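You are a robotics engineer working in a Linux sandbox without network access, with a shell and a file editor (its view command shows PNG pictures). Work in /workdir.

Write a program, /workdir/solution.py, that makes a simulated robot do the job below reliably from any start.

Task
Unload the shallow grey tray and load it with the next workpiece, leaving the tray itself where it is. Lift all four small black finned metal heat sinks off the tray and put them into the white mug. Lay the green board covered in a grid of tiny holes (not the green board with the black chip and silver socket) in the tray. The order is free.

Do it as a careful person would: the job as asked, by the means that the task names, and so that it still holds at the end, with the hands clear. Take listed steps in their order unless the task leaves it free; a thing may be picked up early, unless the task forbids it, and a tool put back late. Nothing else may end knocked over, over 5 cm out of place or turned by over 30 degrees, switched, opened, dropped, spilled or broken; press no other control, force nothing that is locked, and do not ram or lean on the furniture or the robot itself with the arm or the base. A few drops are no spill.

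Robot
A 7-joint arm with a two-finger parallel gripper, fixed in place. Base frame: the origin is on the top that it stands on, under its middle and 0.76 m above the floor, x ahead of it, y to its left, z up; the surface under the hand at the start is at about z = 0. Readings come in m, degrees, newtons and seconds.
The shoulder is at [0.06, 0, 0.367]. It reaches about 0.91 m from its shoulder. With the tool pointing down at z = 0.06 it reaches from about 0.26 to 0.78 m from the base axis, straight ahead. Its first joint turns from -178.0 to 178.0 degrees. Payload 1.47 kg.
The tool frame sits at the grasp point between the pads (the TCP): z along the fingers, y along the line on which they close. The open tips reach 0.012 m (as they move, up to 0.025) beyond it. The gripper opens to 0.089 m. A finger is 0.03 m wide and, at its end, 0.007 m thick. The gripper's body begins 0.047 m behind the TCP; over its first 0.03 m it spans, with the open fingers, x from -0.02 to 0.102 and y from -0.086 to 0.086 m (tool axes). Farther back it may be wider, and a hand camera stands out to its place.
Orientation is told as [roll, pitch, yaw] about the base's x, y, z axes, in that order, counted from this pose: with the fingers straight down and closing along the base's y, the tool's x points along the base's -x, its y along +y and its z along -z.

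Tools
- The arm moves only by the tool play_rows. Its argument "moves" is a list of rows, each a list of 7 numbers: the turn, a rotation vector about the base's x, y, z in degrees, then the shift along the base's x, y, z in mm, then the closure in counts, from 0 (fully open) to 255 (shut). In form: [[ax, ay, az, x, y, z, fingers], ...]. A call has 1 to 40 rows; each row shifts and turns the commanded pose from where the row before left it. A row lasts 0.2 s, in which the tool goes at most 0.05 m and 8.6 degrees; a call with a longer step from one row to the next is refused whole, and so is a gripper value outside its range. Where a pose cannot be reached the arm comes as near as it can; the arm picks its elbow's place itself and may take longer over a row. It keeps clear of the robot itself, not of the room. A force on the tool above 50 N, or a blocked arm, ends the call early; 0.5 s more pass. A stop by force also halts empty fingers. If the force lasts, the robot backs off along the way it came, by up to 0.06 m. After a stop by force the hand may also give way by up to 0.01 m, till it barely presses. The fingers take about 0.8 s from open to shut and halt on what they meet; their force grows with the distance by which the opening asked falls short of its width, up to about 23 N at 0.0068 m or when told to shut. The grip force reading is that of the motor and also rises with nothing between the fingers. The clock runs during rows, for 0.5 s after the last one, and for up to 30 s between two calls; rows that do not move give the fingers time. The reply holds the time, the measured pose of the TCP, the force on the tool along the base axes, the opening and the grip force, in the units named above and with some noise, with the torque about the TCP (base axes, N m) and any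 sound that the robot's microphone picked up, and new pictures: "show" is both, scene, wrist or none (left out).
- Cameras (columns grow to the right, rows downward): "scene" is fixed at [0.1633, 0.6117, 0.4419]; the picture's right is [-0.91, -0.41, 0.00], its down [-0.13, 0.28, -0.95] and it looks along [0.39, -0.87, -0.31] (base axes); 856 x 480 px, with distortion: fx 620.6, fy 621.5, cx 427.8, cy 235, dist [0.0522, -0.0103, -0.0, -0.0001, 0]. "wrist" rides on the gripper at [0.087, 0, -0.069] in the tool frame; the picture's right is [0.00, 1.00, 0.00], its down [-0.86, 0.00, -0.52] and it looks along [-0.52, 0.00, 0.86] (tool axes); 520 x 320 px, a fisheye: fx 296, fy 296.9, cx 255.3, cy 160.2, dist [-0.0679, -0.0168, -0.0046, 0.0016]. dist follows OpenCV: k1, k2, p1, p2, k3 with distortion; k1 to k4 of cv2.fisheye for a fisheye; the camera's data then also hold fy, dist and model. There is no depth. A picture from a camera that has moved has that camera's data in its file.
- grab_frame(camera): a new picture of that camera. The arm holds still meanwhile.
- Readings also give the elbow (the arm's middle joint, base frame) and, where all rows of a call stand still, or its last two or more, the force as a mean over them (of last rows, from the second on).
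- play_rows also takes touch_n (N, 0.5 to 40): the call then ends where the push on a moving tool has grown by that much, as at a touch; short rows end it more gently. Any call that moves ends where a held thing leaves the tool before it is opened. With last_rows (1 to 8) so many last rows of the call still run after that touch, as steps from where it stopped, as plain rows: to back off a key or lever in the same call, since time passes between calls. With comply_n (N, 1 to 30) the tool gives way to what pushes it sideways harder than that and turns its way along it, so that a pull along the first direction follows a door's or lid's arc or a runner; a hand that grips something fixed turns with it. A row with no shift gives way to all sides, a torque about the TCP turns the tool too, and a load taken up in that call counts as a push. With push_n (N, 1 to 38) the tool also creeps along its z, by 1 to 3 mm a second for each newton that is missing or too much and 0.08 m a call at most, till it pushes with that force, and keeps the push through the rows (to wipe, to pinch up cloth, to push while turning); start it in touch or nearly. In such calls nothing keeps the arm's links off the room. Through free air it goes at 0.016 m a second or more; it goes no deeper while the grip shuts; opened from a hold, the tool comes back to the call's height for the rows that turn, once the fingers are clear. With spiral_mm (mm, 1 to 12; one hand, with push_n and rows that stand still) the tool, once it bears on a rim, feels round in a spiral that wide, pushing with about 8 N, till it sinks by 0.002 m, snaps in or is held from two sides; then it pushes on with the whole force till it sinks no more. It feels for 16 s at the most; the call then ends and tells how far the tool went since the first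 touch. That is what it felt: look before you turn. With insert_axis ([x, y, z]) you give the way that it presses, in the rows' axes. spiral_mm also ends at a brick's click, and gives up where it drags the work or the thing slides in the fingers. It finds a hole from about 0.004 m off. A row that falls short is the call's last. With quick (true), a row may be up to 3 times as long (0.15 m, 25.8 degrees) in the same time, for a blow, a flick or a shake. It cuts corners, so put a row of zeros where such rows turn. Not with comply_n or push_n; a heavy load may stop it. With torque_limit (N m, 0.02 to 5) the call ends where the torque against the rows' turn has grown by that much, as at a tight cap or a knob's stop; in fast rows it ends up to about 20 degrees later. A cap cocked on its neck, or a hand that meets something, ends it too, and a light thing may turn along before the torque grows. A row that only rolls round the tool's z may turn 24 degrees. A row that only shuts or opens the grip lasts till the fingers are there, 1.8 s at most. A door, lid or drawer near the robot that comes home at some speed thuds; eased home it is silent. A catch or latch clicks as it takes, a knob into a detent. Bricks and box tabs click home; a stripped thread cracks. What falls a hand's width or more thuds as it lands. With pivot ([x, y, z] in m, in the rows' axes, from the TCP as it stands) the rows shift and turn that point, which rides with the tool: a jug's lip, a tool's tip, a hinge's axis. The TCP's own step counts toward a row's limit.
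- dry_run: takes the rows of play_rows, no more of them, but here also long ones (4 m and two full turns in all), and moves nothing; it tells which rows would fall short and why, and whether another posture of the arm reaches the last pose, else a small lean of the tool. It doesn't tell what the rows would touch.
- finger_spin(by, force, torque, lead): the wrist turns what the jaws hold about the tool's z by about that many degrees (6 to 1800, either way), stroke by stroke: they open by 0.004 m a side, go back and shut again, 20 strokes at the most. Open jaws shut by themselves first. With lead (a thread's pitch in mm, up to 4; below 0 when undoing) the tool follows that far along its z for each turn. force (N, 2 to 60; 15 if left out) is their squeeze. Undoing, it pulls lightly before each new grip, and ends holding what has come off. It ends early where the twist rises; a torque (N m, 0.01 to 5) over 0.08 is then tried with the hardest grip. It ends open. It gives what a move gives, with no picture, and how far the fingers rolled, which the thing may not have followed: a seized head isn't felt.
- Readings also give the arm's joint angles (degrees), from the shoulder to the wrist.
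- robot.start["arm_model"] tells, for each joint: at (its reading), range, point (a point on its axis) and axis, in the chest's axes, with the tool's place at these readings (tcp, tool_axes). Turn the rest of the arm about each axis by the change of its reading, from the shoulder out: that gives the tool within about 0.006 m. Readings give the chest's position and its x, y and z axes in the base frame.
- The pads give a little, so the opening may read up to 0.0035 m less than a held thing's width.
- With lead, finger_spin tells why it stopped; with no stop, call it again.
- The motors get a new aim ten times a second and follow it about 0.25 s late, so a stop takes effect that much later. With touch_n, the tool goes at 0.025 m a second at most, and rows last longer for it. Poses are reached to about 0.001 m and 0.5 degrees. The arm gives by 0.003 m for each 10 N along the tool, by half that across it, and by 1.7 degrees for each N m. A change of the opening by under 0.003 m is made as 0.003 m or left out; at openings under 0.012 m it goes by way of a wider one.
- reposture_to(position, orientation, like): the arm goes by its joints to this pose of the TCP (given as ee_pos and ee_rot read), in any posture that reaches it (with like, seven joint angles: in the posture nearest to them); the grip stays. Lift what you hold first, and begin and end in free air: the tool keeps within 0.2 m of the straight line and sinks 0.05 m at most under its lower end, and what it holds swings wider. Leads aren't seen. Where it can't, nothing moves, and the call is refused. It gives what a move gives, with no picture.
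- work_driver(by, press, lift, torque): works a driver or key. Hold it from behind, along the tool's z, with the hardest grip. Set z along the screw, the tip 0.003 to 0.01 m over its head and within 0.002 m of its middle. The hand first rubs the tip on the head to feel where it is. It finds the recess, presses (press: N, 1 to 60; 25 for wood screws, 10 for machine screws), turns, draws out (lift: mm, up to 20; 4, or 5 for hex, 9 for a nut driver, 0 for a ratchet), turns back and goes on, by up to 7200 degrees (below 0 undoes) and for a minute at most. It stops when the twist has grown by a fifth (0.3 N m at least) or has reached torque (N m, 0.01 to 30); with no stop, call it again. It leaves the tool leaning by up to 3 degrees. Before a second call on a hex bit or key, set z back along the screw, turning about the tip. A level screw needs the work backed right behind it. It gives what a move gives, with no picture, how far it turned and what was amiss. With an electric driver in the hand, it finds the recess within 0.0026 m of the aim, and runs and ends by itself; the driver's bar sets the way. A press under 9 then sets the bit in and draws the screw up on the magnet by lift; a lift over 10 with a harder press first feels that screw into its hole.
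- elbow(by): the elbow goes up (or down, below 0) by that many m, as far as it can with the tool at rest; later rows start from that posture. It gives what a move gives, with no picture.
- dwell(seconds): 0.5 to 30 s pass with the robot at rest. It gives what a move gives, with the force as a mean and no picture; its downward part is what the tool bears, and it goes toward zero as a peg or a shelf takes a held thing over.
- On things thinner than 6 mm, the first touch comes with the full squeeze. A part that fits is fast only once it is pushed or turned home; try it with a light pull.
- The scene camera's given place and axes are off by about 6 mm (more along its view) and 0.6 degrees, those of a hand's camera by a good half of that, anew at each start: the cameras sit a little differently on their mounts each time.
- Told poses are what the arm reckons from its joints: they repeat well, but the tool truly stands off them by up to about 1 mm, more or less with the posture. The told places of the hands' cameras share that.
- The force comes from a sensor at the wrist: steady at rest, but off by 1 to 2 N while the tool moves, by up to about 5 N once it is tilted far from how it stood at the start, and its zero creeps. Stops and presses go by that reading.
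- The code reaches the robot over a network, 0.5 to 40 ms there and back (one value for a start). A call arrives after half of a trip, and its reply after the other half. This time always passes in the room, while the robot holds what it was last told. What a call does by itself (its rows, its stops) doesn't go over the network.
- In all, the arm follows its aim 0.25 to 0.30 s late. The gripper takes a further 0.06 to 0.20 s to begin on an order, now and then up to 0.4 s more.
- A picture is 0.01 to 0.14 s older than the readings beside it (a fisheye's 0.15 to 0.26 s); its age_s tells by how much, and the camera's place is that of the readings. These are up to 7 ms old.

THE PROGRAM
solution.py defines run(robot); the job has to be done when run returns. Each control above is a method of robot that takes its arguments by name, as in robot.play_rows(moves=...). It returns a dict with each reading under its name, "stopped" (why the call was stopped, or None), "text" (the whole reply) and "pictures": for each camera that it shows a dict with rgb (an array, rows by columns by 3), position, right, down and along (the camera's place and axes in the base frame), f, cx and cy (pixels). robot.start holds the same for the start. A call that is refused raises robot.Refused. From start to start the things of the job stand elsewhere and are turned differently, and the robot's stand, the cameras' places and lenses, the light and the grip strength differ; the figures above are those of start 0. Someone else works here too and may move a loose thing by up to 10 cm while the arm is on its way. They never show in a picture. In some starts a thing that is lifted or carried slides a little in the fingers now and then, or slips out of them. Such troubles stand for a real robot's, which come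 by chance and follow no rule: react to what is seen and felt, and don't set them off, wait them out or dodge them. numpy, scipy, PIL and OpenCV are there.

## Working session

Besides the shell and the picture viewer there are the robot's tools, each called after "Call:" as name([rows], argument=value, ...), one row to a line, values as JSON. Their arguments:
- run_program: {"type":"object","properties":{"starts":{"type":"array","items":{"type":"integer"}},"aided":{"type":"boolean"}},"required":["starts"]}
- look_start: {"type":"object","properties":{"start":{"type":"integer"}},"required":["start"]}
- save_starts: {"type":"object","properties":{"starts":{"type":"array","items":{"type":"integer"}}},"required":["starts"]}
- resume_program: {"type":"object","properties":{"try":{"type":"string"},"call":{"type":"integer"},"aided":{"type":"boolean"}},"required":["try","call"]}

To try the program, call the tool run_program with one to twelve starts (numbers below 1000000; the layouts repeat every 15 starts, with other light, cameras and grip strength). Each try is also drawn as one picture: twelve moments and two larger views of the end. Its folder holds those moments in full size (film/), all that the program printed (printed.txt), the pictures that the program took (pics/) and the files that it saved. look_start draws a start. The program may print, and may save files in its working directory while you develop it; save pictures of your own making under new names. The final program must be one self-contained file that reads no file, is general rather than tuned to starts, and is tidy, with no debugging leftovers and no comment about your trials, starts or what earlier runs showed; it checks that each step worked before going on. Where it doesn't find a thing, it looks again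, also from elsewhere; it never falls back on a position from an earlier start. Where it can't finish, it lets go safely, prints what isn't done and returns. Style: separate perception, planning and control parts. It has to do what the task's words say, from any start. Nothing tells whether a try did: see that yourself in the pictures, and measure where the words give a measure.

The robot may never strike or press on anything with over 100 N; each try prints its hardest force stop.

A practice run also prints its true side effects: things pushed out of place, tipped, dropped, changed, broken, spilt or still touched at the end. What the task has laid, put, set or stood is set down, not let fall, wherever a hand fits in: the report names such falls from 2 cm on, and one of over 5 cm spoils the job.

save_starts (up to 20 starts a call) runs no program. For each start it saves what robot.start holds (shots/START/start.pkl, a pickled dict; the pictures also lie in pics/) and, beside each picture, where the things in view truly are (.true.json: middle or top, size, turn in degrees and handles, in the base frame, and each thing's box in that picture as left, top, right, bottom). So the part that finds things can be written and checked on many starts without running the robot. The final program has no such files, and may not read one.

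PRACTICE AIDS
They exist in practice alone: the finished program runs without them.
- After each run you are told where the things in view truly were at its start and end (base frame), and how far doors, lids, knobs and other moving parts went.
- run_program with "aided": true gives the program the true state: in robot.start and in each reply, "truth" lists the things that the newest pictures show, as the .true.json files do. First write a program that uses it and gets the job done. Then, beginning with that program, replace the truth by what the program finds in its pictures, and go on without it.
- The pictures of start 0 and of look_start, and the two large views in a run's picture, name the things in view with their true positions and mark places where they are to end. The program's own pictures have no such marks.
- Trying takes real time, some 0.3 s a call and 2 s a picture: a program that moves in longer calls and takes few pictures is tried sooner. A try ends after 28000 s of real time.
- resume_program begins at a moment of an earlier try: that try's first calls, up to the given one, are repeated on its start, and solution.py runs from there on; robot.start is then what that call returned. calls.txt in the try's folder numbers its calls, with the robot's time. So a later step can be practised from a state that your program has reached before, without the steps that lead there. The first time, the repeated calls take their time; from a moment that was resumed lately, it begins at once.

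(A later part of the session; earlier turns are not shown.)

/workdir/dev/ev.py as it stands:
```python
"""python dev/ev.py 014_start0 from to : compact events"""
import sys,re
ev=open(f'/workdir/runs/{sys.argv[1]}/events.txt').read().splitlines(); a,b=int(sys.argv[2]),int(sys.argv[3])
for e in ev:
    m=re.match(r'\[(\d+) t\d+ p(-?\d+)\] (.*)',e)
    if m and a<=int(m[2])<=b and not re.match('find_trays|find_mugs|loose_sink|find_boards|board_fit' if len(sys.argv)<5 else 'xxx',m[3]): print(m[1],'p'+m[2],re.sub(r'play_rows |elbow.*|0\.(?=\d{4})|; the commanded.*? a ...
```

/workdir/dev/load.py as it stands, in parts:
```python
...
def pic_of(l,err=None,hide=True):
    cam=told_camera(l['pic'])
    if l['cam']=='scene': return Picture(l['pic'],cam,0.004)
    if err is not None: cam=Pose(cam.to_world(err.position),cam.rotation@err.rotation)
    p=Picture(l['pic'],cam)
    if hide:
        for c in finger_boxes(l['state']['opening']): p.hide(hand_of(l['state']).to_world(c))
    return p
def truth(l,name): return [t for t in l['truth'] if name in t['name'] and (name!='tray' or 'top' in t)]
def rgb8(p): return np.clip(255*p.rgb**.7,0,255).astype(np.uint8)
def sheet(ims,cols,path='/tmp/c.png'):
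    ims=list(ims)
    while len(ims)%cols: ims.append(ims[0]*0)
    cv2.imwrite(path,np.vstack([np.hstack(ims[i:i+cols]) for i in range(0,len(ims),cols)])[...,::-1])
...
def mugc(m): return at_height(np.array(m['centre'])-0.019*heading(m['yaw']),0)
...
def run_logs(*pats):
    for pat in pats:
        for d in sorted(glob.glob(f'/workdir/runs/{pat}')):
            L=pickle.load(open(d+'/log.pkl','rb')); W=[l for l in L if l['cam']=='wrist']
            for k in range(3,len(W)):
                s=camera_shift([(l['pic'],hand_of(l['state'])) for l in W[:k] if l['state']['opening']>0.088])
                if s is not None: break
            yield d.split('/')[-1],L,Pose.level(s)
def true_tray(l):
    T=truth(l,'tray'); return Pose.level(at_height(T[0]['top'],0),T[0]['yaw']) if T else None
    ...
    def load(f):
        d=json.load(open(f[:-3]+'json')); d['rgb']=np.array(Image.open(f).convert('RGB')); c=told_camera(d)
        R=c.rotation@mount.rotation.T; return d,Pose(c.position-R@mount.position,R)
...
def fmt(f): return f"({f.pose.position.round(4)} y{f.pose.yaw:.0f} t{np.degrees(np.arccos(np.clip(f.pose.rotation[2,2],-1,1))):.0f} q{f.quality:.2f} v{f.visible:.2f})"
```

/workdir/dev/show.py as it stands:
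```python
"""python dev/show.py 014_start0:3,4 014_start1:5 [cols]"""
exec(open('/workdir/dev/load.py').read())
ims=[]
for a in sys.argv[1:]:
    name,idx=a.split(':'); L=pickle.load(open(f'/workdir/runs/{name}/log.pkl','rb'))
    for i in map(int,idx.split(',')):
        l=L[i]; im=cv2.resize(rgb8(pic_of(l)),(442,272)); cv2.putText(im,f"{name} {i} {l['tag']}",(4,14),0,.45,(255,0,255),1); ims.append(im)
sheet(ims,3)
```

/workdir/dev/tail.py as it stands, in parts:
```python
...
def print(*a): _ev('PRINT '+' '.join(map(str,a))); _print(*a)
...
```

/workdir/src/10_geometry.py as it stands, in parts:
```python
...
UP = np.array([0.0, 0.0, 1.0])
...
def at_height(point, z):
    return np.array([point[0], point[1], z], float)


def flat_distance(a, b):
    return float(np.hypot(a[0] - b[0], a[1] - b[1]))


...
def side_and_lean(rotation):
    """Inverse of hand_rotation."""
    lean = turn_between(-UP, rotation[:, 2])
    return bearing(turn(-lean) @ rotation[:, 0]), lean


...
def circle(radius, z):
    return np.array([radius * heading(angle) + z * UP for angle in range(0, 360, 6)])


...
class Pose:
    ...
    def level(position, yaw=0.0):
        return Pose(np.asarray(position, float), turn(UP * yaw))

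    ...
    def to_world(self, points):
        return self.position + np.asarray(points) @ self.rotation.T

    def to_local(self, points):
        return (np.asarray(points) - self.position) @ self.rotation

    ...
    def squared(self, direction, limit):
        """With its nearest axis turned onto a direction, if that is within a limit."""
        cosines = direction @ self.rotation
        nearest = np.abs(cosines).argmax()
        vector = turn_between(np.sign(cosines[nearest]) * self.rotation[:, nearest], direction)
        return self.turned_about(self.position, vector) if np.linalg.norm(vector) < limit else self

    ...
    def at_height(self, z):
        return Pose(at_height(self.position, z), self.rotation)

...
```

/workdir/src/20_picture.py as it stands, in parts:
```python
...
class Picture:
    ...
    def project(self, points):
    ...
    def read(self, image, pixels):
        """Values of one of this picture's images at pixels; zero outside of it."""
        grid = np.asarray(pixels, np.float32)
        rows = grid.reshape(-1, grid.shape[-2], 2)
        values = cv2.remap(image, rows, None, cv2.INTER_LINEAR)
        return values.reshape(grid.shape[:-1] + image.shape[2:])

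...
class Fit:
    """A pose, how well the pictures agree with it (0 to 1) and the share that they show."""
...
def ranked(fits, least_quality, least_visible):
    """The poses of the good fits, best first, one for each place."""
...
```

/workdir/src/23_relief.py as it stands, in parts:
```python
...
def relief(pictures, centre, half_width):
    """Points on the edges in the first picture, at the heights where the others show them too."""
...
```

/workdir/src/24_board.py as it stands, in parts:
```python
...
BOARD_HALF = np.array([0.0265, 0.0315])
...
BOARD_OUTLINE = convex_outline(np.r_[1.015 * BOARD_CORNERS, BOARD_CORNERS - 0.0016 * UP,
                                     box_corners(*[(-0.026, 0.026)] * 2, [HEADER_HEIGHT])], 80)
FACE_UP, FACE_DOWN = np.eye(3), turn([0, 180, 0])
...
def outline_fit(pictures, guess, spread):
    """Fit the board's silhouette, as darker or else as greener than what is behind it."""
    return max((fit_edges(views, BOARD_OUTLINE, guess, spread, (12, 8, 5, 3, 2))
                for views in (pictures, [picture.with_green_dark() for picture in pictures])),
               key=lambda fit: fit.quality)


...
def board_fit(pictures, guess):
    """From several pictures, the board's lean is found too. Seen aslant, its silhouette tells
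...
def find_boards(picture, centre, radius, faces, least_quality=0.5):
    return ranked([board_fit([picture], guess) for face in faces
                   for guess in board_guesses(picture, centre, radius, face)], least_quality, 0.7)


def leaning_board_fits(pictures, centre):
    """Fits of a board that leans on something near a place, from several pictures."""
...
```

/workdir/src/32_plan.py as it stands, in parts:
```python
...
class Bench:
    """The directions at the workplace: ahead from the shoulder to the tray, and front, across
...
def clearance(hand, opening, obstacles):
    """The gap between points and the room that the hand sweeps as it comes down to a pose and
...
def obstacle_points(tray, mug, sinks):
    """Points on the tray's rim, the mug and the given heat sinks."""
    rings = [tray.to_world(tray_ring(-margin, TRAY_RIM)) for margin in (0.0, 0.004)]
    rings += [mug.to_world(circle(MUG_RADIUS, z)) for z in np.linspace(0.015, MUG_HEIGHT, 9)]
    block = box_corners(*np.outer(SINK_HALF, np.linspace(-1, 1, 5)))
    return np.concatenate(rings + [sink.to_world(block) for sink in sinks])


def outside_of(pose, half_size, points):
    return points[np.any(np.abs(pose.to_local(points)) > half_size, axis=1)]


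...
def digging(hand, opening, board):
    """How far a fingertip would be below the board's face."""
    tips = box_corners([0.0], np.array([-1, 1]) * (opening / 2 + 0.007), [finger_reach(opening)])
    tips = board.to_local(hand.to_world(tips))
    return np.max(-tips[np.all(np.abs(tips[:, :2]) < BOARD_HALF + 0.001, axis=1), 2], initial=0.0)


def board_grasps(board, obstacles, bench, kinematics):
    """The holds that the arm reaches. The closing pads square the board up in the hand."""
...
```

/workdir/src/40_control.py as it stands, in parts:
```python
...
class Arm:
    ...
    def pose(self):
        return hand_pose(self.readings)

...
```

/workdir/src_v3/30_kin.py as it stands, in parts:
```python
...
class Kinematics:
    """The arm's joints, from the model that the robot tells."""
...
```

```bash
cd /workdir && for s in 210 203 202 205 206 225; do echo == $s; grep -h "RESULT\|PRINT\|Error" runs/022_start$s/events.txt | grep -v slipped; done
```

```text
== 210
[222 t338 p46] RESULT 0 landed [0.49, -0.009, 0.013] tilt 15 -> P(0.4325,-0.0119,0.0117 y0 t0) pictures 32..46
[279 t435 p59] PRINT Setback: the grasp missed.
[320 t499 p68] RESULT 1 landed [0.603, -0.01, 0.017] tilt 1 -> P(0.4349,-0.0117,0.0131 y0 t0) pictures 47..68
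[357 t560 p76] RESULT 2 landed None tilt None -> P(0.4280,-0.0088,0.0119 y1 t0) pictures 69..76
[496 t784 p113] PRINT Setback: the perforated board was not found.
[604 t971 p144] PRINT Setback: the perforated board was not found.
[713 t1155 p175] PRINT Setback: the perforated board was not found.
[822 t1340 p206] PRINT Setback: the perforated board was not found.
[822 t1340 p206] RESULT 3 landed [0.692, 0.007, 0.014] tilt 5 -> None pictures 77..206
== 203
[45 t66 p10] PRINT Setback: the heat sink is no longer where it was seen.
[259 t403 p54] RESULT 0 landed [0.553, -0.01, 0.015] tilt 10 -> P(0.5347,-0.0123,0.0155 y-0 t0) pictures 40..54
[327 t515 p69] RESULT 1 landed [0.879, 0.005, 0.016] tilt 5 -> P(0.5355,-0.0131,0.0136 y0 t0) pictures 55..69
[396 t628 p84] RESULT 2 landed [0.601, -0.009, 0.013] tilt 13 -> P(0.5332,-0.0132,0.0127 y1 t0) pictures 70..84
[465 t729 p99] RESULT 3 landed [0.767, -0.016, 0.011] tilt 177 -> P(0.5373,-0.0068,0.0156 y1 t0) pictures 85..99
== 202
[45 t65 p10] PRINT Setback: the heat sink is no longer where it was seen.
[258 t400 p54] RESULT 0 landed [0.508, 0.497, 0.015] tilt 10 -> P(0.3477,0.3309,0.0126 y44 t0) pictures 33..54
[327 t507 p69] RESULT 1 landed [0.383, 0.388, 0.013] tilt 13 -> P(0.3467,0.3309,0.0142 y45 t0) pictures 55..69
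[359 t557 p76] RESULT 2 landed None tilt None -> P(0.3341,0.3303,0.0202 y44 t0) pictures 70..76
[427 t667 p91] RESULT 3 landed [0.589, 0.566, 0.013] tilt 11 -> P(0.3446,0.3319,0.0125 y47 t0) pictures 77..91
== 205
[215 t337 p45] RESULT 0 landed [0.724, -0.009, 0.016] tilt 10 -> P(0.5299,-0.0108,0.0124 y-2 t0) pictures 31..45
[283 t453 p60] RESULT 1 landed [0.588, -0.012, 0.013] tilt 15 -> P(0.5253,-0.0116,0.0106 y-1 t0) pictures 46..60
[351 t567 p75] RESULT 2 landed [0.755, -0.009, 0.014] tilt 8 -> P(0.5292,-0.0131,0.0122 y-2 t0) pictures 61..75
[388 t628 p83] RESULT 3 landed None tilt None -> P(0.5272,-0.0128,0.0124 y-2 t0) pictures 76..83
== 206
[94 t142 p19] PRINT Setback: the heat sink is no longer where it was seen.
[230 t356 p48] RESULT 0 landed [0.498, 0.478, 0.014] tilt 10 -> P(0.3371,0.3229,0.0091 y45 t0) pictures 34..48
[265 t416 p56] RESULT 1 landed None tilt None -> P(0.3423,0.3314,0.0108 y45 t0) pictures 49..56
[320 t506 p69] PRINT Setback: the grasp missed.
[347 t546 p76] PRINT Setback: the grasp missed.
[374 t583 p83] PRINT Setback: the grasp missed.
[401 t622 p90] PRINT Setback: the grasp missed.
[401 t622 p90] RESULT 2 landed [0.511, 0.477, 0.012] tilt 172 -> None pictures 57..90
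== 225
[218 t339 p45] RESULT 0 landed [0.682, -0.025, 0.014] tilt 3 -> P(0.4265,-0.0134,0.0145 y-1 t0) pictures 31..45
[287 t452 p60] RESULT 1 landed [0.502, -0.015, 0.013] tilt 10 -> P(0.4274,-0.0108,0.0147 y-1 t0) pictures 46..60
[344 t552 p73] PRINT Setback: the grasp missed.
[369 t593 p79] PRINT Setback: something is in the hand's way.
[398 t642 p86] PRINT Setback: the grasp missed.
[428 t698 p93] PRINT Setback: the grasp missed.
[428 t698 p93] RESULT 2 landed [0.756, -0.021, 0.021] tilt 34 -> None pictures 61..93
```

```bash
cd /workdir && python dev/ev.py 022_start210 82 92 all | cut -c1-260; python dev/show.py 022_start210:84,85,86,87
```

```text
380 p82 board_fit -> F(P(4288,-0077,0106 y1 t0) q0.87 v0.84)
381 p82 stopped in row 11: the force on the tool changed by as much as was ask at [ 0.404 -0.022  0.037] o=0135 
381 p82 feel -> 0011
382 p82 grip -> True o=0024
382 p82 way_out -> [0002 0.007  0.004 ]
385 p82 CYCLE 3
386 p82 INJECTED the held thing left the tool at [ 0.651 -0.014  0.089] o=0.0 
386 p82 PRINT Setback: it slipped out of the fingers.
392 p83 find_trays -> [P(4327,-0095,0000 y90 t0) P(4327,-0267,0000 y90 t0)]
392 p83 board_in -> None
395 p84 find_boards -> [P(6862,0084,-0035 y6 t0)]
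404 p87 find_boards -> [P(6848,0043,-0034 y7 t0)]
404 p87 board_fit -> F(P(6886,0054,0071 y6 t10) q0.65 v1.00)
404 p87 find_boards -> [P(6911,0063,0080 y6 t0) P(6855,-0115,-0492 y96 t0) P(7447,1043,-0253 y-176 t0) P(6867,0584,0179 y7 t0)]
404 p87 board_fit -> F(P(6886,0055,0074 y6 t10) q0.65 v1.00)
404 p87 board_fit -> F(P(6948,-0105,-0520 y95 t44) q0.21 v1.00)
404 p87 find_boards -> [P(6854,0020,-0036 y7 t0) P(7319,0975,-0368 y8 t0) P(6690,-1096,-0208 y7 t0)]
404 p87 board_fit -> F(P(6886,0054,0073 y6 t10) q0.65 v1.00)
404 p87 board_fit -> F(P(7344,0905,-0037 y9 t35) q0.53 v0.92)
404 p87 board_fit -> F(P(6919,0048,0241 y-174 t22) q0.00 v1.00)
404 p87 board_fit -> F(P(6886,0054,0074 y6 t10) q0.65 v1.00)
404 p87 board_fit -> F(P(6895,0061,0119 y-174 t8) q0.00 v1.00)
404 p87 board_fit -> F(P(6885,0056,0066 y7 t11) q0.65 v1.00)
408 p88 find_boards -> [P(6805,0086,-0104 y5 t0) P(8602,0134,-0043 y-178 t0)]
418 p91 find_boards -> [P(6846,0044,-0039 y6 t0) P(6735,0782,0088 y-0 t0)]
418 p91 board_fit -> F(P(6894,0056,0095 y7 t11) q0.65 v1.00)
418 p91 board_fit -> F(P(6705,0834,-0100 y7 t35) q0.40 v0.94)
418 p91 find_boards -> [P(6914,0062,0083 y6 t0) P(6865,0585,0164 y8 t0)]
418 p91 board_fit -> F(P(6895,0056,0098 y6 t11) q0.65 v1.00)
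418 p91 board_fit -> F(P(6880,0557,0061 y8 t29) q0.52 v1.00)
418 p91 find_boards -> [P(6862,0011,-0010 y6 t0) P(7322,0976,-0433 y8 t0) P(7921,-0884,-0000 y103 t0)]
418 p91 board_fit -> F(P(6894,0056,0092 y7 t11) q0.66 v1.00)
418 p91 board_fit -> F(P(7315,0907,-0043 y11 t38) q0.52 v0.90)
418 p91 board_fit -> F(P(6896,0055,0098 y6 t10) q0.65 v1.00)
418 p91 board_fit -> F(P(6908,0061,0133 y-174 t10) q0.00 v1.00)
418 p91 board_fit -> F(P(6911,0073,0138 y-174 t11) q0.00 v1.00)
418 p91 board_fit -> F(P(6896,0055,0100 y6 t11) q0.65 v1.00)
```

View /tmp/c.png

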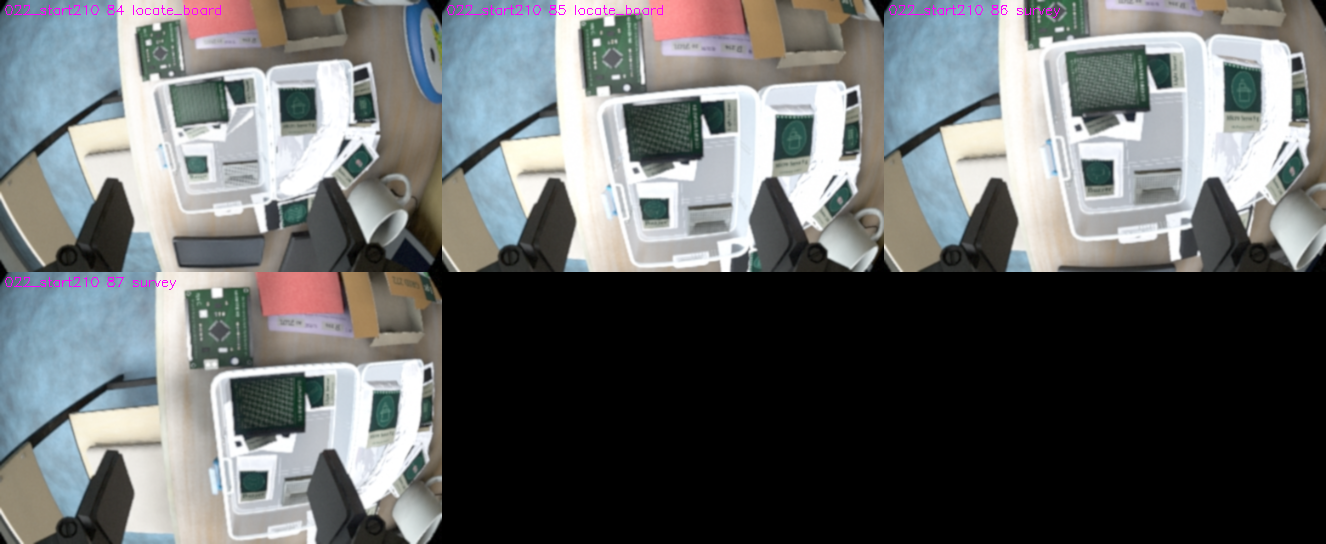

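```bash
cd /workdir && cat dev/load.py; cat /tmp/p.py; nproc; ls -la runs/022_start210 | head -20
```

```text
import glob,pickle,json,time,sys
for f in sorted(glob.glob('/workdir/src/*.py')): exec(compile(open(f).read(),f,'exec'))
np.set_printoptions(precision=3,suppress=True,linewidth=200)
def hand_of(s): return Pose(np.array(s['ee_pos']),Rotation.from_euler('xyz',s['ee_rot'],degrees=True).as_matrix()@TOOL_DOWN)
def pic_of(l,err=None,hide=True):
    cam=told_camera(l['pic'])
    if l['cam']=='scene': return Picture(l['pic'],cam,0.004)
    if err is not None: cam=Pose(cam.to_world(err.position),cam.rotation@err.rotation)
    p=Picture(l['pic'],cam)
    if hide:
        for c in finger_boxes(l['state']['opening']): p.hide(hand_of(l['state']).to_world(c))
    return p
def truth(l,name): return [t for t in l['truth'] if name in t['name'] and (name!='tray' or 'top' in t)]
def rgb8(p): return np.clip(255*p.rgb**.7,0,255).astype(np.uint8)
def sheet(ims,cols,path='/tmp/c.png'):
    ims=list(ims)
    while len(ims)%cols: ims.append(ims[0]*0)
    cv2.imwrite(path,np.vstack([np.hstack(ims[i:i+cols]) for i in range(0,len(ims),cols)])[...,::-1])
def crop(p,pts,size=300,margin=12,col=(255,255,0),extra=None):
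    px=p.project(pts); c=(px.min(0)+px.max(0))/2; h=(px.max(0)-px.min(0)).max()/2+margin; k=size/(2*h)
    M=np.array([[k,0,size/2-k*c[0]],[0,k,size/2-k*c[1]]]); im=cv2.warpAffine(rgb8(p),M,(size,size),flags=cv2.INTER_CUBIC)
    for q in px@M[:,:2].T+M[:,2]: cv2.circle(im,tuple(int(round(v*16)) for v in q),14,col,-1,cv2.LINE_AA,4)
    if extra: cv2.putText(im,extra,(4,16),0,.5,(255,0,255),2)
    return im
def shift_of(L):
    return Pose.level(camera_shift([(l['pic'],hand_of(l['state'])) for l in L[:4]]))
def mugc(m): return at_height(np.array(m['centre'])-0.019*heading(m['yaw']),0)
def old_logs(): return {n:pickle.load(open(f'/workdir/runs/007_start{n}/log.pkl','rb')) for n in (0,1,3,4,5,6,7,8)}
def start_truth(n):
    T=[]
    for c in ('scene','wrist'):
        d=json.load(open(f'/workdir/shots/{n}/pics/000_{c}.true.json')); T+=d if isinstance(d,list) else d['things']
    return dict(truth=T)
def run_logs(*pats):
    for pat in pats:
        for d in sorted(glob.glob(f'/workdir/runs/{pat}')):
            L=pickle.load(open(d+'/log.pkl','rb')); W=[l for l in L if l['cam']=='wrist']
            for k in range(3,len(W)):
                s=camera_shift([(l['pic'],hand_of(l['state'])) for l in W[:k] if l['state']['opening']>0.088])
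                if s is not None: break
            yield d.split('/')[-1],L,Pose.level(s)
def true_tray(l):
    T=truth(l,'tray'); return Pose.level(at_height(T[0]['top'],0),T[0]['yaw']) if T else None
def folder_pictures(name,numbers):
    """pictures of an unaided run (fingers open), with the camera measured"""
    from PIL import Image
    s=pickle.load(open('/workdir/shots/0/start.pkl','rb')); mount=told_camera(s['pictures']['wrist']).seen_from(hand_of(s))
    def load(f):
        d=json.load(open(f[:-3]+'json')); d['rgb']=np.array(Image.open(f).convert('RGB')); c=told_camera(d)
        R=c.rotation@mount.rotation.T; return d,Pose(c.position-R@mount.position,R)
    fs=sorted(glob.glob(f'/workdir/runs/{name}/pics/*_wrist.png'))
    for k in range(4,8):
        shift=camera_shift([load(f) for f in fs[1:k]])
        if shift is not None: break
    out=[]
    for n in numbers:
        d,h=load(f'/workdir/runs/{name}/pics/{n:03d}_wrist.png'); c=told_camera(d); p=Picture(d,c.shifted(c.rotation@shift))
        for b in finger_boxes(0.0888): p.hide(h.to_world(b))
        out.append(p)
    return out
def fmt(f): return f"({f.pose.position.round(4)} y{f.pose.yaw:.0f} t{np.degrees(np.arccos(np.clip(f.pose.rotation[2,2],-1,1))):.0f} q{f.quality:.2f} v{f.visible:.2f})"
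exec(open('dev/load.py').read())
ims=[]
for name,L,err in run_logs(*sys.argv[1:]):
    k=[i for i,l in enumerate(L) if l['tag']=='survey' and L[i-1]['tag']=='locate_board'][0]
    P=[pic_of(l,err) for l in L[k-1:k+2]]; t=truth(L[k],'perforated')[0]
    b=board_fit(P,Pose.level(np.array(t['centre'])-0.002*UP,wrap(t['yaw'],180))).pose.squared(UP,8)
    start=pickle.load(open(f"shots/{int(name.split('start')[1])%15}/start.pkl",'rb')); K=Kinematics(start)
    tr=true_tray(L[2]); mug=Pose.level(mugc([m for l in L for m in truth(l,'mug')][0])); B=Bench(K.shoulder,tr.position,np.array(start['pictures']['scene']['position']))
    R=outside_of(b,np.r_[BOARD_HALF+0.006,0.012],relief(P,b.position,0.1)); O=np.r_[obstacle_points(tr,mug,[]),R]
    G=sorted(board_grasps(b,O,B,K),key=lambda g:g.cost)
    print(name,[(round(float(g.cost),1),np.round(1000*b.to_local(g.pose.to_world([0,0,0.0175]))[:2]).astype(int).tolist(),round(1000*clearance(g.pose,g.opening,O))) for g in G[:6]])
    for p,pts in ((P[0],R[R[:,2]>0.015]),(pic_of(L[k+3],err),np.empty((0,3)))):
        im=cv2.resize(rgb8(p),None,fx=2,fy=2,interpolation=cv2.INTER_CUBIC)
        for q,z in zip(p.project(pts)*2,pts[:,2]): cv2.circle(im,tuple(map(int,q)),1,tuple(map(int,cv2.applyColorMap(np.uint8([[min(255,z*5000)]]),cv2.COLORMAP_JET)[0,0][::-1])),-1)
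        ims.append(im[60:560,260:860])
sheet(ims,2)
2
total 107336
drwxr-xr-x   4 agent agent      4096 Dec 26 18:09 .
drwxr-xr-x 119 agent agent      4096 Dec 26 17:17 ..
-rw-r--r--   1 agent agent     17800 Jan  1  1970 calls.txt
-rw-r--r--   1 agent agent     57163 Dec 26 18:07 events.txt
drwxr-xr-x   2 agent agent      4096 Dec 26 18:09 film
-rw-r--r--   1 agent agent   1565009 Jan  1  1970 film.png
-rw-r--r--   1 agent agent 108147375 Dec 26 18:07 log.pkl
drwxr-xr-x   2 agent agent     20480 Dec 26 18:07 pics
-rw-r--r--   1 agent agent         0 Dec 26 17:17 printed.txt
-rw-r--r--   1 agent agent     78459 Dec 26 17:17 solution.py
```

```bash
cd /workdir && cat > /tmp/q.py <<'EOF'
exec(open('dev/load.py').read())
out=[]
for name,L,err in run_logs(*sys.argv[2:]):
    ks=[i for i,l in enumerate(L) if l['tag']=='survey' and L[i-1]['tag']=='locate_board']
    if len(ks)>14: ks=ks[:14]
    for k in ks:
        P=[pic_of(l,err) for l in L[k-1:k+2]]
        T=[t for l in L[k-2:k+2] for t in truth(l,'perforated')]
        cam=P[0].camera; spot=at_height(cam.position+cam.rotation[:,2]*0.21,0.012)
        fits=[board_fit(P,b) for p in P for b in find_boards(p,spot,0.12,(FACE_UP,FACE_DOWN))[:2]]
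        seen=[]
        for f in sorted(fits,key=lambda f:-f.quality):
            if f.quality<0.35 or f.visible<0.75 or any(flat_distance(f.pose.position,s)<0.01 for s in seen): continue
            seen.append(f.pose.position)
            o=outline_fit(P,f.pose,[0.006,0.006,0.005,5,5,10])
            d=flat_distance(f.pose.position,T[-1]['centre']) if T else 9
            out.append(dict(name=name,k=k,f=(f.pose.position,f.pose.rotation,f.quality),o=(o.pose.position,o.pose.rotation,o.quality),T=T[-1] if T else None,d=d))
pickle.dump(out,open(sys.argv[1],'wb'))
EOF
export OMP_NUM_THREADS=1 OPENBLAS_NUM_THREADS=1; (timeout 570 python /tmp/q.py /tmp/q1.pkl '022_*' '020_*' &  timeout 570 python /tmp/q.py /tmp/q2.pkl '021_*' '018_*' '017_*'; wait); ls -la /tmp/q?.pkl
```

```text
-rw-r--r-- 1 agent agent 65439 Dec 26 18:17 /tmp/q1.pkl
-rw-r--r-- 1 agent agent 85191 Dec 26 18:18 /tmp/q2.pkl
```

```bash
cd /workdir && cat > /tmp/r.py <<'EOF'
import pickle,numpy as np
R=pickle.load(open('/tmp/q1.pkl','rb'))+pickle.load(open('/tmp/q2.pkl','rb'))
def tilt(Rm): return np.degrees(np.arccos(Rm[2,2]))
tr=[r for r in R if r['d']<0.012]; fa=[r for r in R if r['d']>=0.012]
print(len(tr),len(fa))
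print('TRUE lowest')
for r in sorted(tr,key=lambda r:r['f'][2])[:30]:
    print(r['name'],r['k'],f"q{r['f'][2]:.2f} o{r['o'][2]:.2f} d{r['d']*1000:.0f} z{r['f'][0][2]*1000:.0f}/{r['o'][0][2]*1000:.0f}/{r['T']['centre'][2]*1000:.0f} t{tilt(r['f'][1]):.0f}/{tilt(r['o'][1]):.0f}/{r['T'].get('tilt')}")
print('FALSE highest')
for r in sorted(fa,key=lambda r:-r['f'][2]-r['o'][2])[:25]:
    print(r['name'],r['k'],f"q{r['f'][2]:.2f} o{r['o'][2]:.2f} d{r['d']*1000:.0f} z{r['f'][0][2]*1000:.0f}/{r['o'][0][2]*1000:.0f} t{tilt(r['f'][1]):.0f}/{tilt(r['o'][1]):.0f}")
print('false max q',sorted([round(r['f'][2],2) for r in fa])[-10:])
up=[r for r in tr if (r['T'].get('tilt') or 0)<90]
for key in 'fo':
    dz=np.array([r[key][0][2]-r['T']['centre'][2] for r in up]); dxy=np.array([np.hypot(*(r[key][0][:2]-r['T']['centre'][:2])) for r in up]); dt=np.array([tilt(r[key][1])-(r['T'].get('tilt') or 0) for r in up])
    print(key,'dz',np.percentile(dz*1000,[0,5,50,95,100]).round(1),'dxy',np.percentile(dxy*1000,[50,95,100]).round(1),'dt',np.percentile(dt,[0,5,50,95,100]).round(0))
print('o true',np.percentile([r['o'][2] for r in up],[0,5,25,50,95]))
EOF
python /tmp/r.py
```

```text
145 171
TRUE lowest
022_start205 70 q0.38 o0.51 d12 z-24/-9/14 t32/42/8
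021_start200 64 q0.38 o0.68 d10 z-14/1/15 t26/15/8
022_start225 40 q0.43 o0.64 d11 z-14/-1/14 t29/31/3
021_start203 42 q0.48 o0.69 d9 z-1/6/11 t21/15/0
021_start200 79 q0.48 o0.67 d11 z-10/3/15 t29/14/7
022_start210 41 q0.51 o0.61 d11 z-5/10/13 t19/12/15
021_start204 55 q0.51 o0.60 d12 z-2/9/13 t34/30/180
021_start202 95 q0.52 o0.72 d10 z-5/5/15 t28/9/8
021_start202 70 q0.54 o0.78 d10 z-1/11/11 t12/4/0
022_start205 55 q0.55 o0.61 d10 z3/8/13 t12/22/15
022_start202 86 q0.57 o0.67 d11 z-4/-4/13 t43/35/11
022_start202 79 q0.58 o0.64 d12 z4/4/15 t24/23/9
021_start203 63 q0.62 o0.68 d9 z-3/-0/16 t37/29/5
021_start203 49 q0.63 o0.70 d8 z-1/2/16 t37/29/5
021_start202 47 q0.63 o0.69 d9 z0/4/13 t38/38/0
022_start203 34 q0.65 o0.69 d10 z-2/0/13 t38/28/0
022_start210 86 q0.65 o0.76 d4 z7/14/14 t10/7/5
022_start210 90 q0.66 o0.75 d3 z9/13/14 t11/4/5
022_start225 70 q0.66 o0.66 d5 z12/5/21 t16/16/34
022_start210 105 q0.66 o0.72 d3 z9/13/14 t10/6/5
022_start210 101 q0.66 o0.85 d2 z11/12/14 t8/3/5
022_start225 55 q0.73 o0.82 d1 z13/11/13 t5/10/10
021_start201 121 q0.75 o0.78 d1 z8/5/7 t12/8/0
021_start200 79 q0.75 o0.92 d0 z13/12/15 t5/6/7
022_start225 90 q0.75 o0.90 d2 z14/16/18 t6/21/25
022_start202 49 q0.76 o0.93 d1 z12/12/14 t12/10/9
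022_start225 63 q0.76 o0.71 d2 z13/18/11 t0/16/0
021_start202 62 q0.77 o0.91 d1 z11/12/15 t11/10/9
022_start225 83 q0.77 o0.90 d2 z14/16/18 t12/23/25
022_start210 71 q0.77 o0.81 d1 z11/8/11 t0/6/0
FALSE highest
017_start61 43 q0.61 o0.64 d64 z17/14 t15/11
022_start205 55 q0.54 o0.69 d13 z0/1 t24/10
022_start225 77 q0.53 o0.69 d13 z-10/3 t36/28
021_start201 25 q0.62 o0.60 d64 z15/11 t14/11
022_start225 83 q0.53 o0.69 d13 z-8/1 t36/28
022_start225 90 q0.55 o0.66 d12 z-10/-0 t39/28
022_start202 64 q0.59 o0.61 d12 z1/4 t25/25
021_start203 35 q0.61 o0.59 d52 z8/11 t36/31
017_start66 36 q0.61 o0.57 d63 z10/7 t11/10
021_start202 25 q0.63 o0.55 d63 z17/12 t18/10
022_start203 42 q0.59 o0.58 d57 z-1/1 t23/17
017_start90 56 q0.57 o0.59 d346 z15/20 t20/14
021_start202 103 q0.60 o0.56 d52 z4/11 t35/30
017_start90 71 q0.58 o0.58 d346 z18/20 t21/15
022_start203 57 q0.60 o0.55 d52 z7/11 t35/29
022_start202 72 q0.58 o0.57 d51 z4/11 t40/34
022_start205 33 q0.59 o0.56 d50 z7/11 t40/34
021_start201 107 q0.61 o0.55 d54 z7/8 t34/23
017_start63 42 q0.62 o0.53 d73 z15/21 t19/10
022_start203 72 q0.58 o0.57 d54 z-0/3 t31/22
022_start206 51 q0.58 o0.56 d50 z8/11 t40/34
021_start201 77 q0.60 o0.54 d53 z6/10 t36/26
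021_start202 70 q0.59 o0.55 d51 z6/12 t40/30
022_start225 48 q0.61 o0.53 d53 z6/11 t36/29
020_start124 26 q0.62 o0.52 d64 z14/10 t17/9
false max q [np.float64(0.62), np.float64(0.62), np.float64(0.62), np.float64(0.62), np.float64(0.62), np.float64(0.63), np.float64(0.63), np.float64(0.63), np.float64(0.63), np.float64(0.63)]
f dz [-37.6 -17.4  -1.2   1.7   2.3] dxy [ 1.1 10.4 11.8] dt [-19.  -3.   2.  22.  38.]
o dz [-22.6 -13.   -2.1   0.5   7.2] dxy [1.3 6.7 9.8] dt [-18.  -1.   3.  22.  38.]
o true [0.50833333 0.66583333 0.74583333 0.84166667 0.93416667]
```

```bash
cd /workdir && cat >> /tmp/r.py <<'EOF'
print()
best={}
for r in up:
    k=(r['name'],r['k'])
    if k not in best or r['f'][2]>best[k]['f'][2]: best[k]=r
B=list(best.values())
for lo,hi in ((0.6,0.7),(0.7,0.78),(0.78,0.82),(0.82,0.86),(0.86,1)):
    S=[r for r in B if lo<=r['f'][2]<hi]
    print(lo,hi,len(S),'o',np.percentile([r['o'][2] for r in S],[0,50]).round(2))
    for key in 'fo':
        dz=np.array([r[key][0][2]+0.00185-r['T']['centre'][2] for r in S]); dxy=np.array([np.hypot(*(r[key][0][:2]-r['T']['centre'][:2])) for r in S]); dt=np.array([tilt(r[key][1])-(r['T'].get('tilt') or 0) for r in S])
        print('   ',key,'dz',np.percentile(dz*1000,[0,10,50,90,100]).round(1),'dxy',np.percentile(dxy*1000,[50,90,100]).round(1),'dt',np.percentile(dt,[0,10,50,90,100]).round(0))
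EOF
python /tmp/r.py | tail -16; python dev/ev.py 022_start225 66 93 | cut -c1-220; python dev/show.py 022_start225:69,70,72,73,78,79,85,86,92
```

```text
0.6 0.7 5 o [0.66 0.75]
    f dz [-7.1 -6.1 -3.3 -1.6 -0.8] dxy [3.4 4.5 5.1] dt [-18. -10.   5.   6.   6.]
    o dz [-14.5  -8.8   0.6   1.3   1.4] dxy [1.  1.8 2.2] dt [-18. -12.  -1.   2.   2.]
0.7 0.78 19 o [0.71 0.9 ]
    f dz [-2.4 -1.8  1.5  2.2  3.5] dxy [1.2 1.9 2.4] dt [-19.  -6.   1.   3.  12.]
    o dz [-3.  -1.6 -0.2  2.1  9. ] dxy [1.7 3.  5.8] dt [-4. -2.  5. 13. 16.]
0.78 0.82 58 o [0.65 0.78]
    f dz [-4.3 -1.2  1.8  3.5  4.2] dxy [1. 2. 3.] dt [-4. -2.  1.  3.  7.]
    o dz [-4.2 -2.  -0.5  0.7  8.7] dxy [1.7 3.2 6.3] dt [-2. -0.  9. 15. 22.]
0.82 0.86 24 o [0.72 0.91]
    f dz [-2.  -1.1 -0.4  1.9  3.4] dxy [1.2 1.9 2.2] dt [-4. -1.  3.  6.  7.]
    o dz [-2.  -1.1  0.2  1.3  2.3] dxy [0.9 1.4 2.1] dt [-2. -1.  2.  4. 19.]
0.86 1 16 o [0.79 0.88]
    f dz [-0.9 -0.9  0.2  1.8  2.4] dxy [0.7 1.1 1.4] dt [2. 2. 3. 4. 4.]
    o dz [-0.1 -0.1  0.8  2.3  3.8] dxy [0.7 1.3 1.6] dt [0. 1. 3. 4. 9.]
309 p66 stopped in row 11: the force on the tool changed by as much as was ask at [ 0.399 -0.01   0.037] o=0141 
309 p66 feel -> 0005
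310 p66 grip -> True o=0025
310 p66 way_out -> [0002 0.007  0.004 ]
313 p66 CYCLE 2
314 p66 INJECTED the held thing left the tool at [ 0.674 -0.02   0.088] o=0.0 
314 p66 PRINT Setback: it slipped out of the fingers.
320 p67 board_in -> None
332 p71 locate_board -> [P(7539,-0202,0193 y2 t33) [pic pic pic]]
332 p71 untried -> G(P(7398,-0208,0574 y96 t7) o0.014 c0.73)
335 p72 untried -> G(P(7441,-0205,0609 y97 t6) o0.014 c0.94)
338 p72 feel -> 0006
341 p73 feel -> 0004
342 p73 grip -> False o=0.0
344 p73 PRINT Setback: the grasp missed.
348 p74 board_in -> None
360 p78 locate_board -> [P(7515,-0191,0158 y2 t24) [pic pic pic]]
360 p78 untried -> G(P(7342,-0053,0507 y98 t9) o0.014 c1.17)
363 p79 untried -> G(P(7323,-0234,0525 y100 t10) o0.014 c0.04)
367 p79 feel -> 0693
369 p79 PRINT Setback: something is in the hand's way.
372 p79 reposture_to  at [ 0.453 -0.011  0.158] o=0883 
374 p80 board_in -> None
387 p84 locate_board -> [P(7515,-0191,0161 y2 t25) [pic pic pic]]
387 p84 untried -> G(P(7342,-0052,0512 y97 t9) o0.014 c1.20)
390 p85 untried -> G(P(7308,-0098,0534 y101 t9) o0.014 c0.91)
394 p85 feel -> 0023
397 p86 stopped in row 10: the force on the tool changed by as much as was ask at [ 0.733 -0.011  0.062] o=0137 
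397 p86 feel -> 0093
398 p86 PRINT Setback: the grasp missed.
401 p86 reposture_to  at [ 0.455 -0.011  0.158] o=0887 
403 p87 board_in -> None
416 p91 locate_board -> [P(7514,-0191,0160 y2 t24) [pic pic pic]]
416 p91 untried -> G(P(7345,-0194,0513 y-82 t8) o0.014 c1.48)
419 p92 untried -> G(P(7435,-0370,0511 y101 t7) o0.014 c1.88)
422 p92 feel -> 0008
425 p93 stopped in row 11: the force on the tool changed by as much as was ask at [ 0.744 -0.036  0.053] o=0137 
425 p93 feel -> 0022
426 p93 grip -> False o=0.0
428 p93 PRINT Setback: the grasp missed.
428 p93 RESULT 2 landed [0.756, -0.021, 0.021] tilt 34 -> None pictures 61..93
```

View /tmp/c.png

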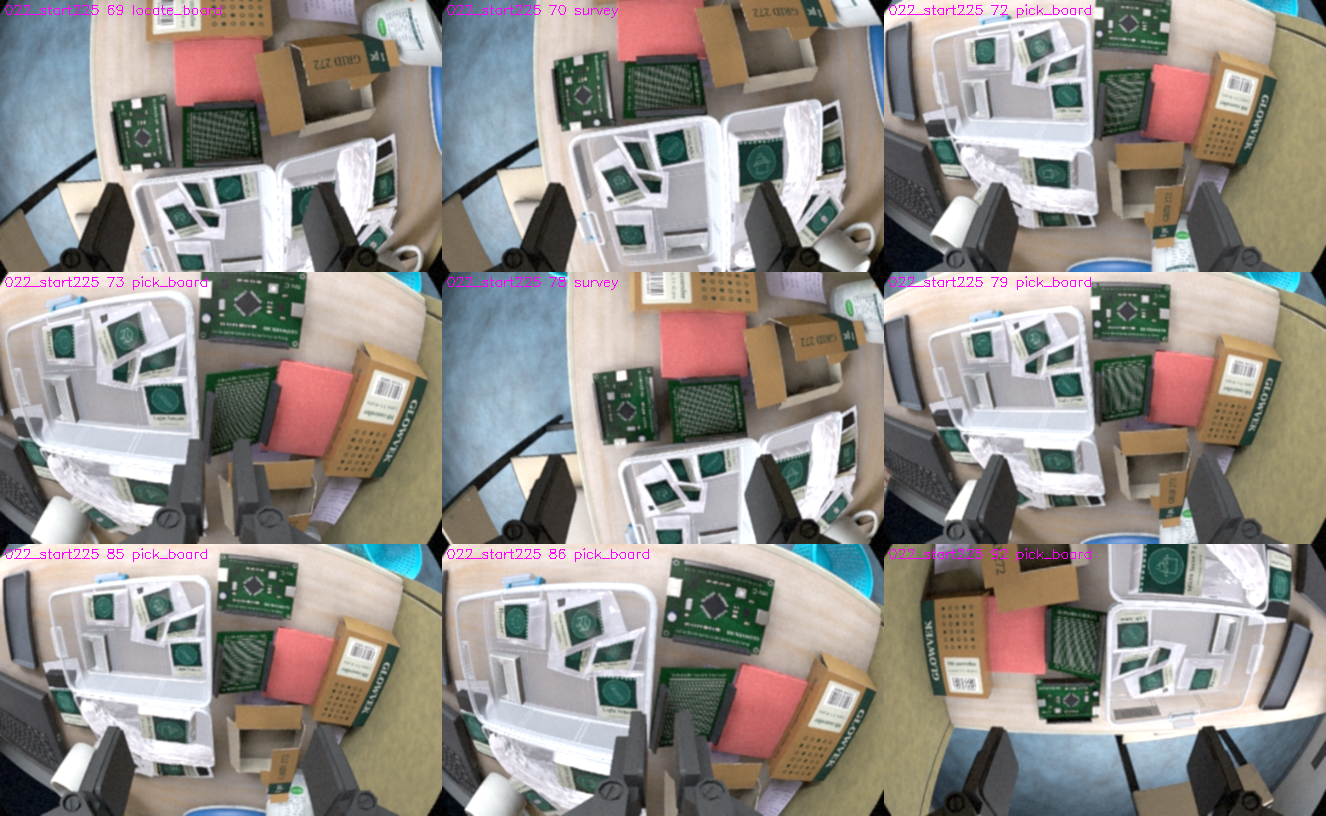

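```bash
cd /workdir && cat > /tmp/p2.py <<'EOF'
exec(open('dev/load.py').read())
ims=[]
name,k=sys.argv[1],int(sys.argv[2])
for name,L,err in run_logs(name):
  for k in map(int,sys.argv[2:]):
    P=[pic_of(l,err) for l in L[k:k+3]]; t=truth(L[k],'perforated')[0]; spot=at_height(t['centre'],0.012)
    fits=[board_fit(P,b) for p in P for b in find_boards(p,spot,0.12,(FACE_UP,FACE_DOWN))[:2]]+leaning_board_fits(P,spot)
    b=ranked(fits,0.68,0.75)[0].squared(UP,8); print(t['centre'],t.get('tilt'),t['yaw'],fmt(Fit(b,0,0)))
    start=pickle.load(open(f"shots/{int(name.split('start')[1])%15}/start.pkl",'rb')); K=Kinematics(start)
    tr=true_tray(L[2]); mug=Pose.level(mugc([m for l in L for m in truth(l,'mug')][0])); B=Bench(K.shoulder,tr.position,np.array(start['pictures']['scene']['position']))
    R=outside_of(b,np.r_[BOARD_HALF+0.006,0.012],relief(P,b.position,0.1)); O=np.r_[obstacle_points(tr,mug,[]),R]
    G=sorted(board_grasps(b,O,B,K),key=lambda g:g.cost)
    for g in G[:16]: print('  ',round(float(g.cost),1),np.round(1000*b.to_local(g.pose.to_world([0,0,0.0175]))).astype(int).tolist(),'clear',round(1000*clearance(g.pose,g.opening,O)),'open',round(1000*g.opening),'side/lean',round(side_and_lean(g.pose.rotation)[0]),side_and_lean(g.pose.rotation)[1].round(0),'dig',round(1000*digging(g.pose,g.opening,b),1),'mismatch',round(np.degrees(np.arccos(abs(g.pose.rotation[:,2]@b.rotation[:,2])))))
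    for p,pts in ((P[0],R),(pic_of(L[k+3],err),R)):
        im=cv2.resize(rgb8(p),None,fx=2,fy=2,interpolation=cv2.INTER_CUBIC)
        for q,z in zip(p.project(pts)*2,pts[:,2]): cv2.circle(im,tuple(map(int,q)),1,tuple(map(int,cv2.applyColorMap(np.uint8([[min(255,z*5000)]]),cv2.COLORMAP_JET)[0,0][::-1])),-1)
        for q in p.project(b.to_world(BOARD_OUTLINE(b.to_local(p.camera.position))[0]))*2: cv2.circle(im,tuple(map(int,q)),1,(255,0,255),-1)
        ims.append(im[60:560,260:860])
sheet(ims,2)
EOF
python /tmp/p2.py 022_start225 69 76; cp /tmp/c.png /tmp/d.png;  python dev/ev.py 022_start206 62 90 | cut -c1-220; python /tmp/p2.py 022_start206 65 72
```

```text
[0.756, -0.021, 0.021] 34 -179.0 ([ 0.754 -0.02   0.019] y2 t33 q0.00 v0.00)
   0.7 [-25, 0, 8] clear 13 open 14 side/lean 97 [ 0.  7. -0.] dig 0.0 mismatch 26
   1.7 [-25, 14, 8] clear 13 open 14 side/lean 97 [ 0.  7. -0.] dig 0.0 mismatch 26
   1.7 [-25, -14, 8] clear 9 open 14 side/lean 97 [ 0.  7. -0.] dig 0.0 mismatch 26
   2.0 [-25, 0, 8] clear 13 open 14 side/lean -83 [ 0.  7. -0.] dig 0.0 mismatch 26
   2.5 [-25, 27, 8] clear 3 open 14 side/lean 97 [ 0.  7. -0.] dig 0.0 mismatch 26
   2.9 [-25, 14, 8] clear 13 open 14 side/lean -83 [ 0.  7. -0.] dig 0.0 mismatch 26
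   2.9 [-25, -14, 8] clear 9 open 14 side/lean -83 [ 0.  7. -0.] dig 0.0 mismatch 26
   3.8 [-25, 27, 8] clear 3 open 14 side/lean -83 [ 0.  7. -0.] dig 0.0 mismatch 26
   4.6 [-25, -27, 8] clear 0 open 14 side/lean 97 [ 0.  7. -0.] dig 0.0 mismatch 26
   5.9 [-25, -27, 8] clear 0 open 14 side/lean -83 [ 0.  7. -0.] dig 0.0 mismatch 26
   15.2 [25, -14, 8] clear -1 open 14 side/lean 87 [ 0. -3.  0.] dig 5.8 mismatch 36
   15.8 [25, 0, 8] clear -2 open 14 side/lean 87 [ 0. -3.  0.] dig 5.8 mismatch 36
   16.0 [-24, 0, -4] clear -4 open 75 side/lean 1 [ 0.  0. -0.] dig 0.0 mismatch 33
   16.6 [3, 0, -4] clear -6 open 75 side/lean 1 [ 0.  0. -0.] dig 0.0 mismatch 33
   16.7 [25, -14, 8] clear -1 open 14 side/lean -93 [ 0. -3.  0.] dig 5.8 mismatch 36
   17.3 [25, 0, 8] clear -2 open 14 side/lean -93 [ 0. -3.  0.] dig 5.8 mismatch 36
[0.753, -0.02, 0.018] 25 -177.0 ([ 0.751 -0.019  0.016] y3 t24 q0.00 v0.00)
   0.3 [-25, 0, 8] clear 7 open 14 side/lean 98 [-2.  8.  0.] dig 0.0 mismatch 16
   1.2 [-25, 14, 8] clear 7 open 14 side/lean 98 [-2.  8.  0.] dig 0.0 mismatch 16
   1.2 [-25, -14, 8] clear 7 open 14 side/lean 98 [-2.  8.  0.] dig 0.0 mismatch 16
   1.5 [-25, 0, 8] clear 7 open 14 side/lean -82 [-2.  8.  0.] dig 0.0 mismatch 16
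   2.4 [-25, 14, 8] clear 7 open 14 side/lean -82 [-2.  8.  0.] dig 0.0 mismatch 16
   2.4 [-25, -14, 8] clear 7 open 14 side/lean -82 [-2.  8.  0.] dig 0.0 mismatch 16
   7.7 [-25, -27, 8] clear -4 open 14 side/lean 98 [-2.  8.  0.] dig 0.0 mismatch 16
   8.3 [-25, 27, 8] clear -4 open 14 side/lean 98 [-2.  9.  0.] dig 0.0 mismatch 15
   8.9 [-25, -27, 8] clear -4 open 14 side/lean -82 [-2.  8.  0.] dig 0.0 mismatch 16
   9.6 [-25, 27, 8] clear -4 open 14 side/lean -82 [-2.  9.  0.] dig 0.0 mismatch 15
   14.2 [-12, 0, -4] clear -3 open 75 side/lean 3 [-1. -0.  0.] dig 0.0 mismatch 24
   14.4 [25, 27, 8] clear -2 open 14 side/lean 87 [-1. -2.  0.] dig 4.3 mismatch 26
   14.6 [25, 0, 8] clear -4 open 14 side/lean 87 [-1. -2.  0.] dig 4.3 mismatch 26
   15.4 [25, -14, 8] clear -3 open 14 side/lean 87 [-1. -3.  0.] dig 4.5 mismatch 27
   15.4 [2, 0, -4] clear -5 open 75 side/lean 3 [-1. -0.  0.] dig 0.0 mismatch 24
   15.5 [25, 14, 8] clear -4 open 14 side/lean 87 [-1. -2.  0.] dig 4.3 mismatch 26
287 p62 feel -> 0010
288 p62 grip -> True o=0023
288 p62 way_out -> [-0053  0046  0.004 ]
291 p62 CYCLE 2
292 p62 INJECTED the held thing left the tool at [0.5   0.478 0.09 ] o=0.0 
292 p62 PRINT Setback: it slipped out of the fingers.
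298 p63 board_in -> None
310 p67 locate_board -> [P(5101,4764,0144 y-131 t9) [pic pic pic]]
310 p67 untried -> G(P(4925,4564,0232 y49 t0) o0.075 c16.61)
313 p68 untried -> G(P(4925,4565,0227 y49 t0) o0.075 c16.58)
316 p68 feel -> 0006
319 p69 stopped in row 4: the force on the tool changed by as much as was aske at [0.493 0.456 0.047] o=0748 
319 p69 feel -> 0241
320 p69 PRINT Setback: the grasp missed.
325 p70 board_in -> None
337 p74 locate_board -> [P(5106,4763,0145 y-131 t9) [pic pic pic]]
337 p74 untried -> G(P(5106,4762,0274 y49 t0) o0.075 c17.00)
340 p75 untried -> G(P(5106,4760,0273 y49 t1) o0.075 c17.18)
343 p75 feel -> 0013
346 p76 stopped in row 6: the force on the tool changed by as much as was aske at [0.511 0.476 0.046] o=0748 
346 p76 feel -> 0191
347 p76 PRINT Setback: the grasp missed.
352 p77 board_in -> None
364 p81 locate_board -> [P(5126,4756,0144 y-132 t9) [pic pic pic]]
364 p81 untried -> G(P(5034,4652,0252 y48 t0) o0.075 c16.88)
367 p82 untried -> G(P(5031,4653,0249 y48 t0) o0.075 c16.62)
370 p82 feel -> 0009
373 p83 stopped in row 5: the force on the tool changed by as much as was aske at [0.504 0.465 0.047] o=0748 
373 p83 feel -> 0223
374 p83 PRINT Setback: the grasp missed.
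379 p84 board_in -> None
391 p88 locate_board -> [P(5138,4748,0144 y-132 t9) [pic pic pic]]
391 p88 untried -> G(P(5230,4851,0294 y48 t0) o0.075 c18.77)
394 p89 untried -> G(P(5228,4850,0292 y48 t1) o0.075 c18.61)
397 p89 feel -> 0006
400 p90 stopped in row 6: the force on the tool changed by as much as was aske at [0.524 0.484 0.047] o=0748 
400 p90 feel -> 0177
401 p90 PRINT Setback: the grasp missed.
401 p90 RESULT 2 landed [0.511, 0.477, 0.012] tilt 172 -> None pictures 57..90
[0.511, 0.477, 0.012] 172 49.0 ([0.51  0.476 0.014] y-131 t171 q0.00 v0.00)
   16.6 [28, 0, 5] clear -5 open 75 side/lean 49 [ 0.  0. -0.] dig 0.0 mismatch 9
   16.6 [1, 0, 5] clear -7 open 75 side/lean 49 [ 0.  0. -0.] dig 0.0 mismatch 9
   16.9 [15, 0, 5] clear -6 open 75 side/lean 49 [ 0.  0. -0.] dig 0.0 mismatch 9
   18.4 [-13, 0, 5] clear -7 open 75 side/lean 49 [ 0.  0. -0.] dig 0.0 mismatch 9
   21.8 [-26, 0, 5] clear -10 open 75 side/lean 49 [ 0.  0. -0.] dig 0.0 mismatch 9
   27.2 [28, 0, 5] clear -5 open 75 side/lean -131 [ 0.  0. -0.] dig 0.0 mismatch 9
   27.2 [1, 0, 5] clear -7 open 75 side/lean -131 [ 0.  0. -0.] dig 0.0 mismatch 9
   27.4 [15, 0, 5] clear -6 open 75 side/lean -131 [ 0.  0. -0.] dig 0.0 mismatch 9
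   28.9 [-13, 0, 5] clear -7 open 75 side/lean -131 [ 0.  0. -0.] dig 0.0 mismatch 9
   32.4 [-26, 0, 5] clear -10 open 75 side/lean -131 [ 0.  0. -0.] dig 0.0 mismatch 9
[0.512, 0.477, 0.012] 172 49.0 ([0.511 0.476 0.015] y-131 t171 q0.00 v0.00)
   16.9 [28, 0, 5] clear -5 open 75 side/lean 49 [ 0.  0. -0.] dig 0.0 mismatch 9
   17.0 [1, 0, 5] clear -7 open 75 side/lean 49 [ 0.  0. -0.] dig 0.0 mismatch 9
   17.4 [15, 0, 5] clear -6 open 75 side/lean 49 [ 0.  0. -0.] dig 0.0 mismatch 9
   18.7 [-13, 0, 5] clear -8 open 75 side/lean 49 [ 0.  0. -0.] dig 0.0 mismatch 9
   22.2 [-26, 0, 5] clear -10 open 75 side/lean 49 [ 0.  0. -0.] dig 0.0 mismatch 9
   27.5 [28, 0, 5] clear -5 open 75 side/lean -131 [ 0.  0. -0.] dig 0.0 mismatch 9
   27.6 [1, 0, 5] clear -7 open 75 side/lean -131 [ 0.  0. -0.] dig 0.0 mismatch 9
   27.9 [15, 0, 5] clear -6 open 75 side/lean -131 [ 0.  0. -0.] dig 0.0 mismatch 9
   29.3 [-13, 0, 5] clear -8 open 75 side/lean -131 [ 0.  0. -0.] dig 0.0 mismatch 9
   32.7 [-26, 0, 5] clear -10 open 75 side/lean -131 [ 0.  0. -0.] dig 0.0 mismatch 9
```

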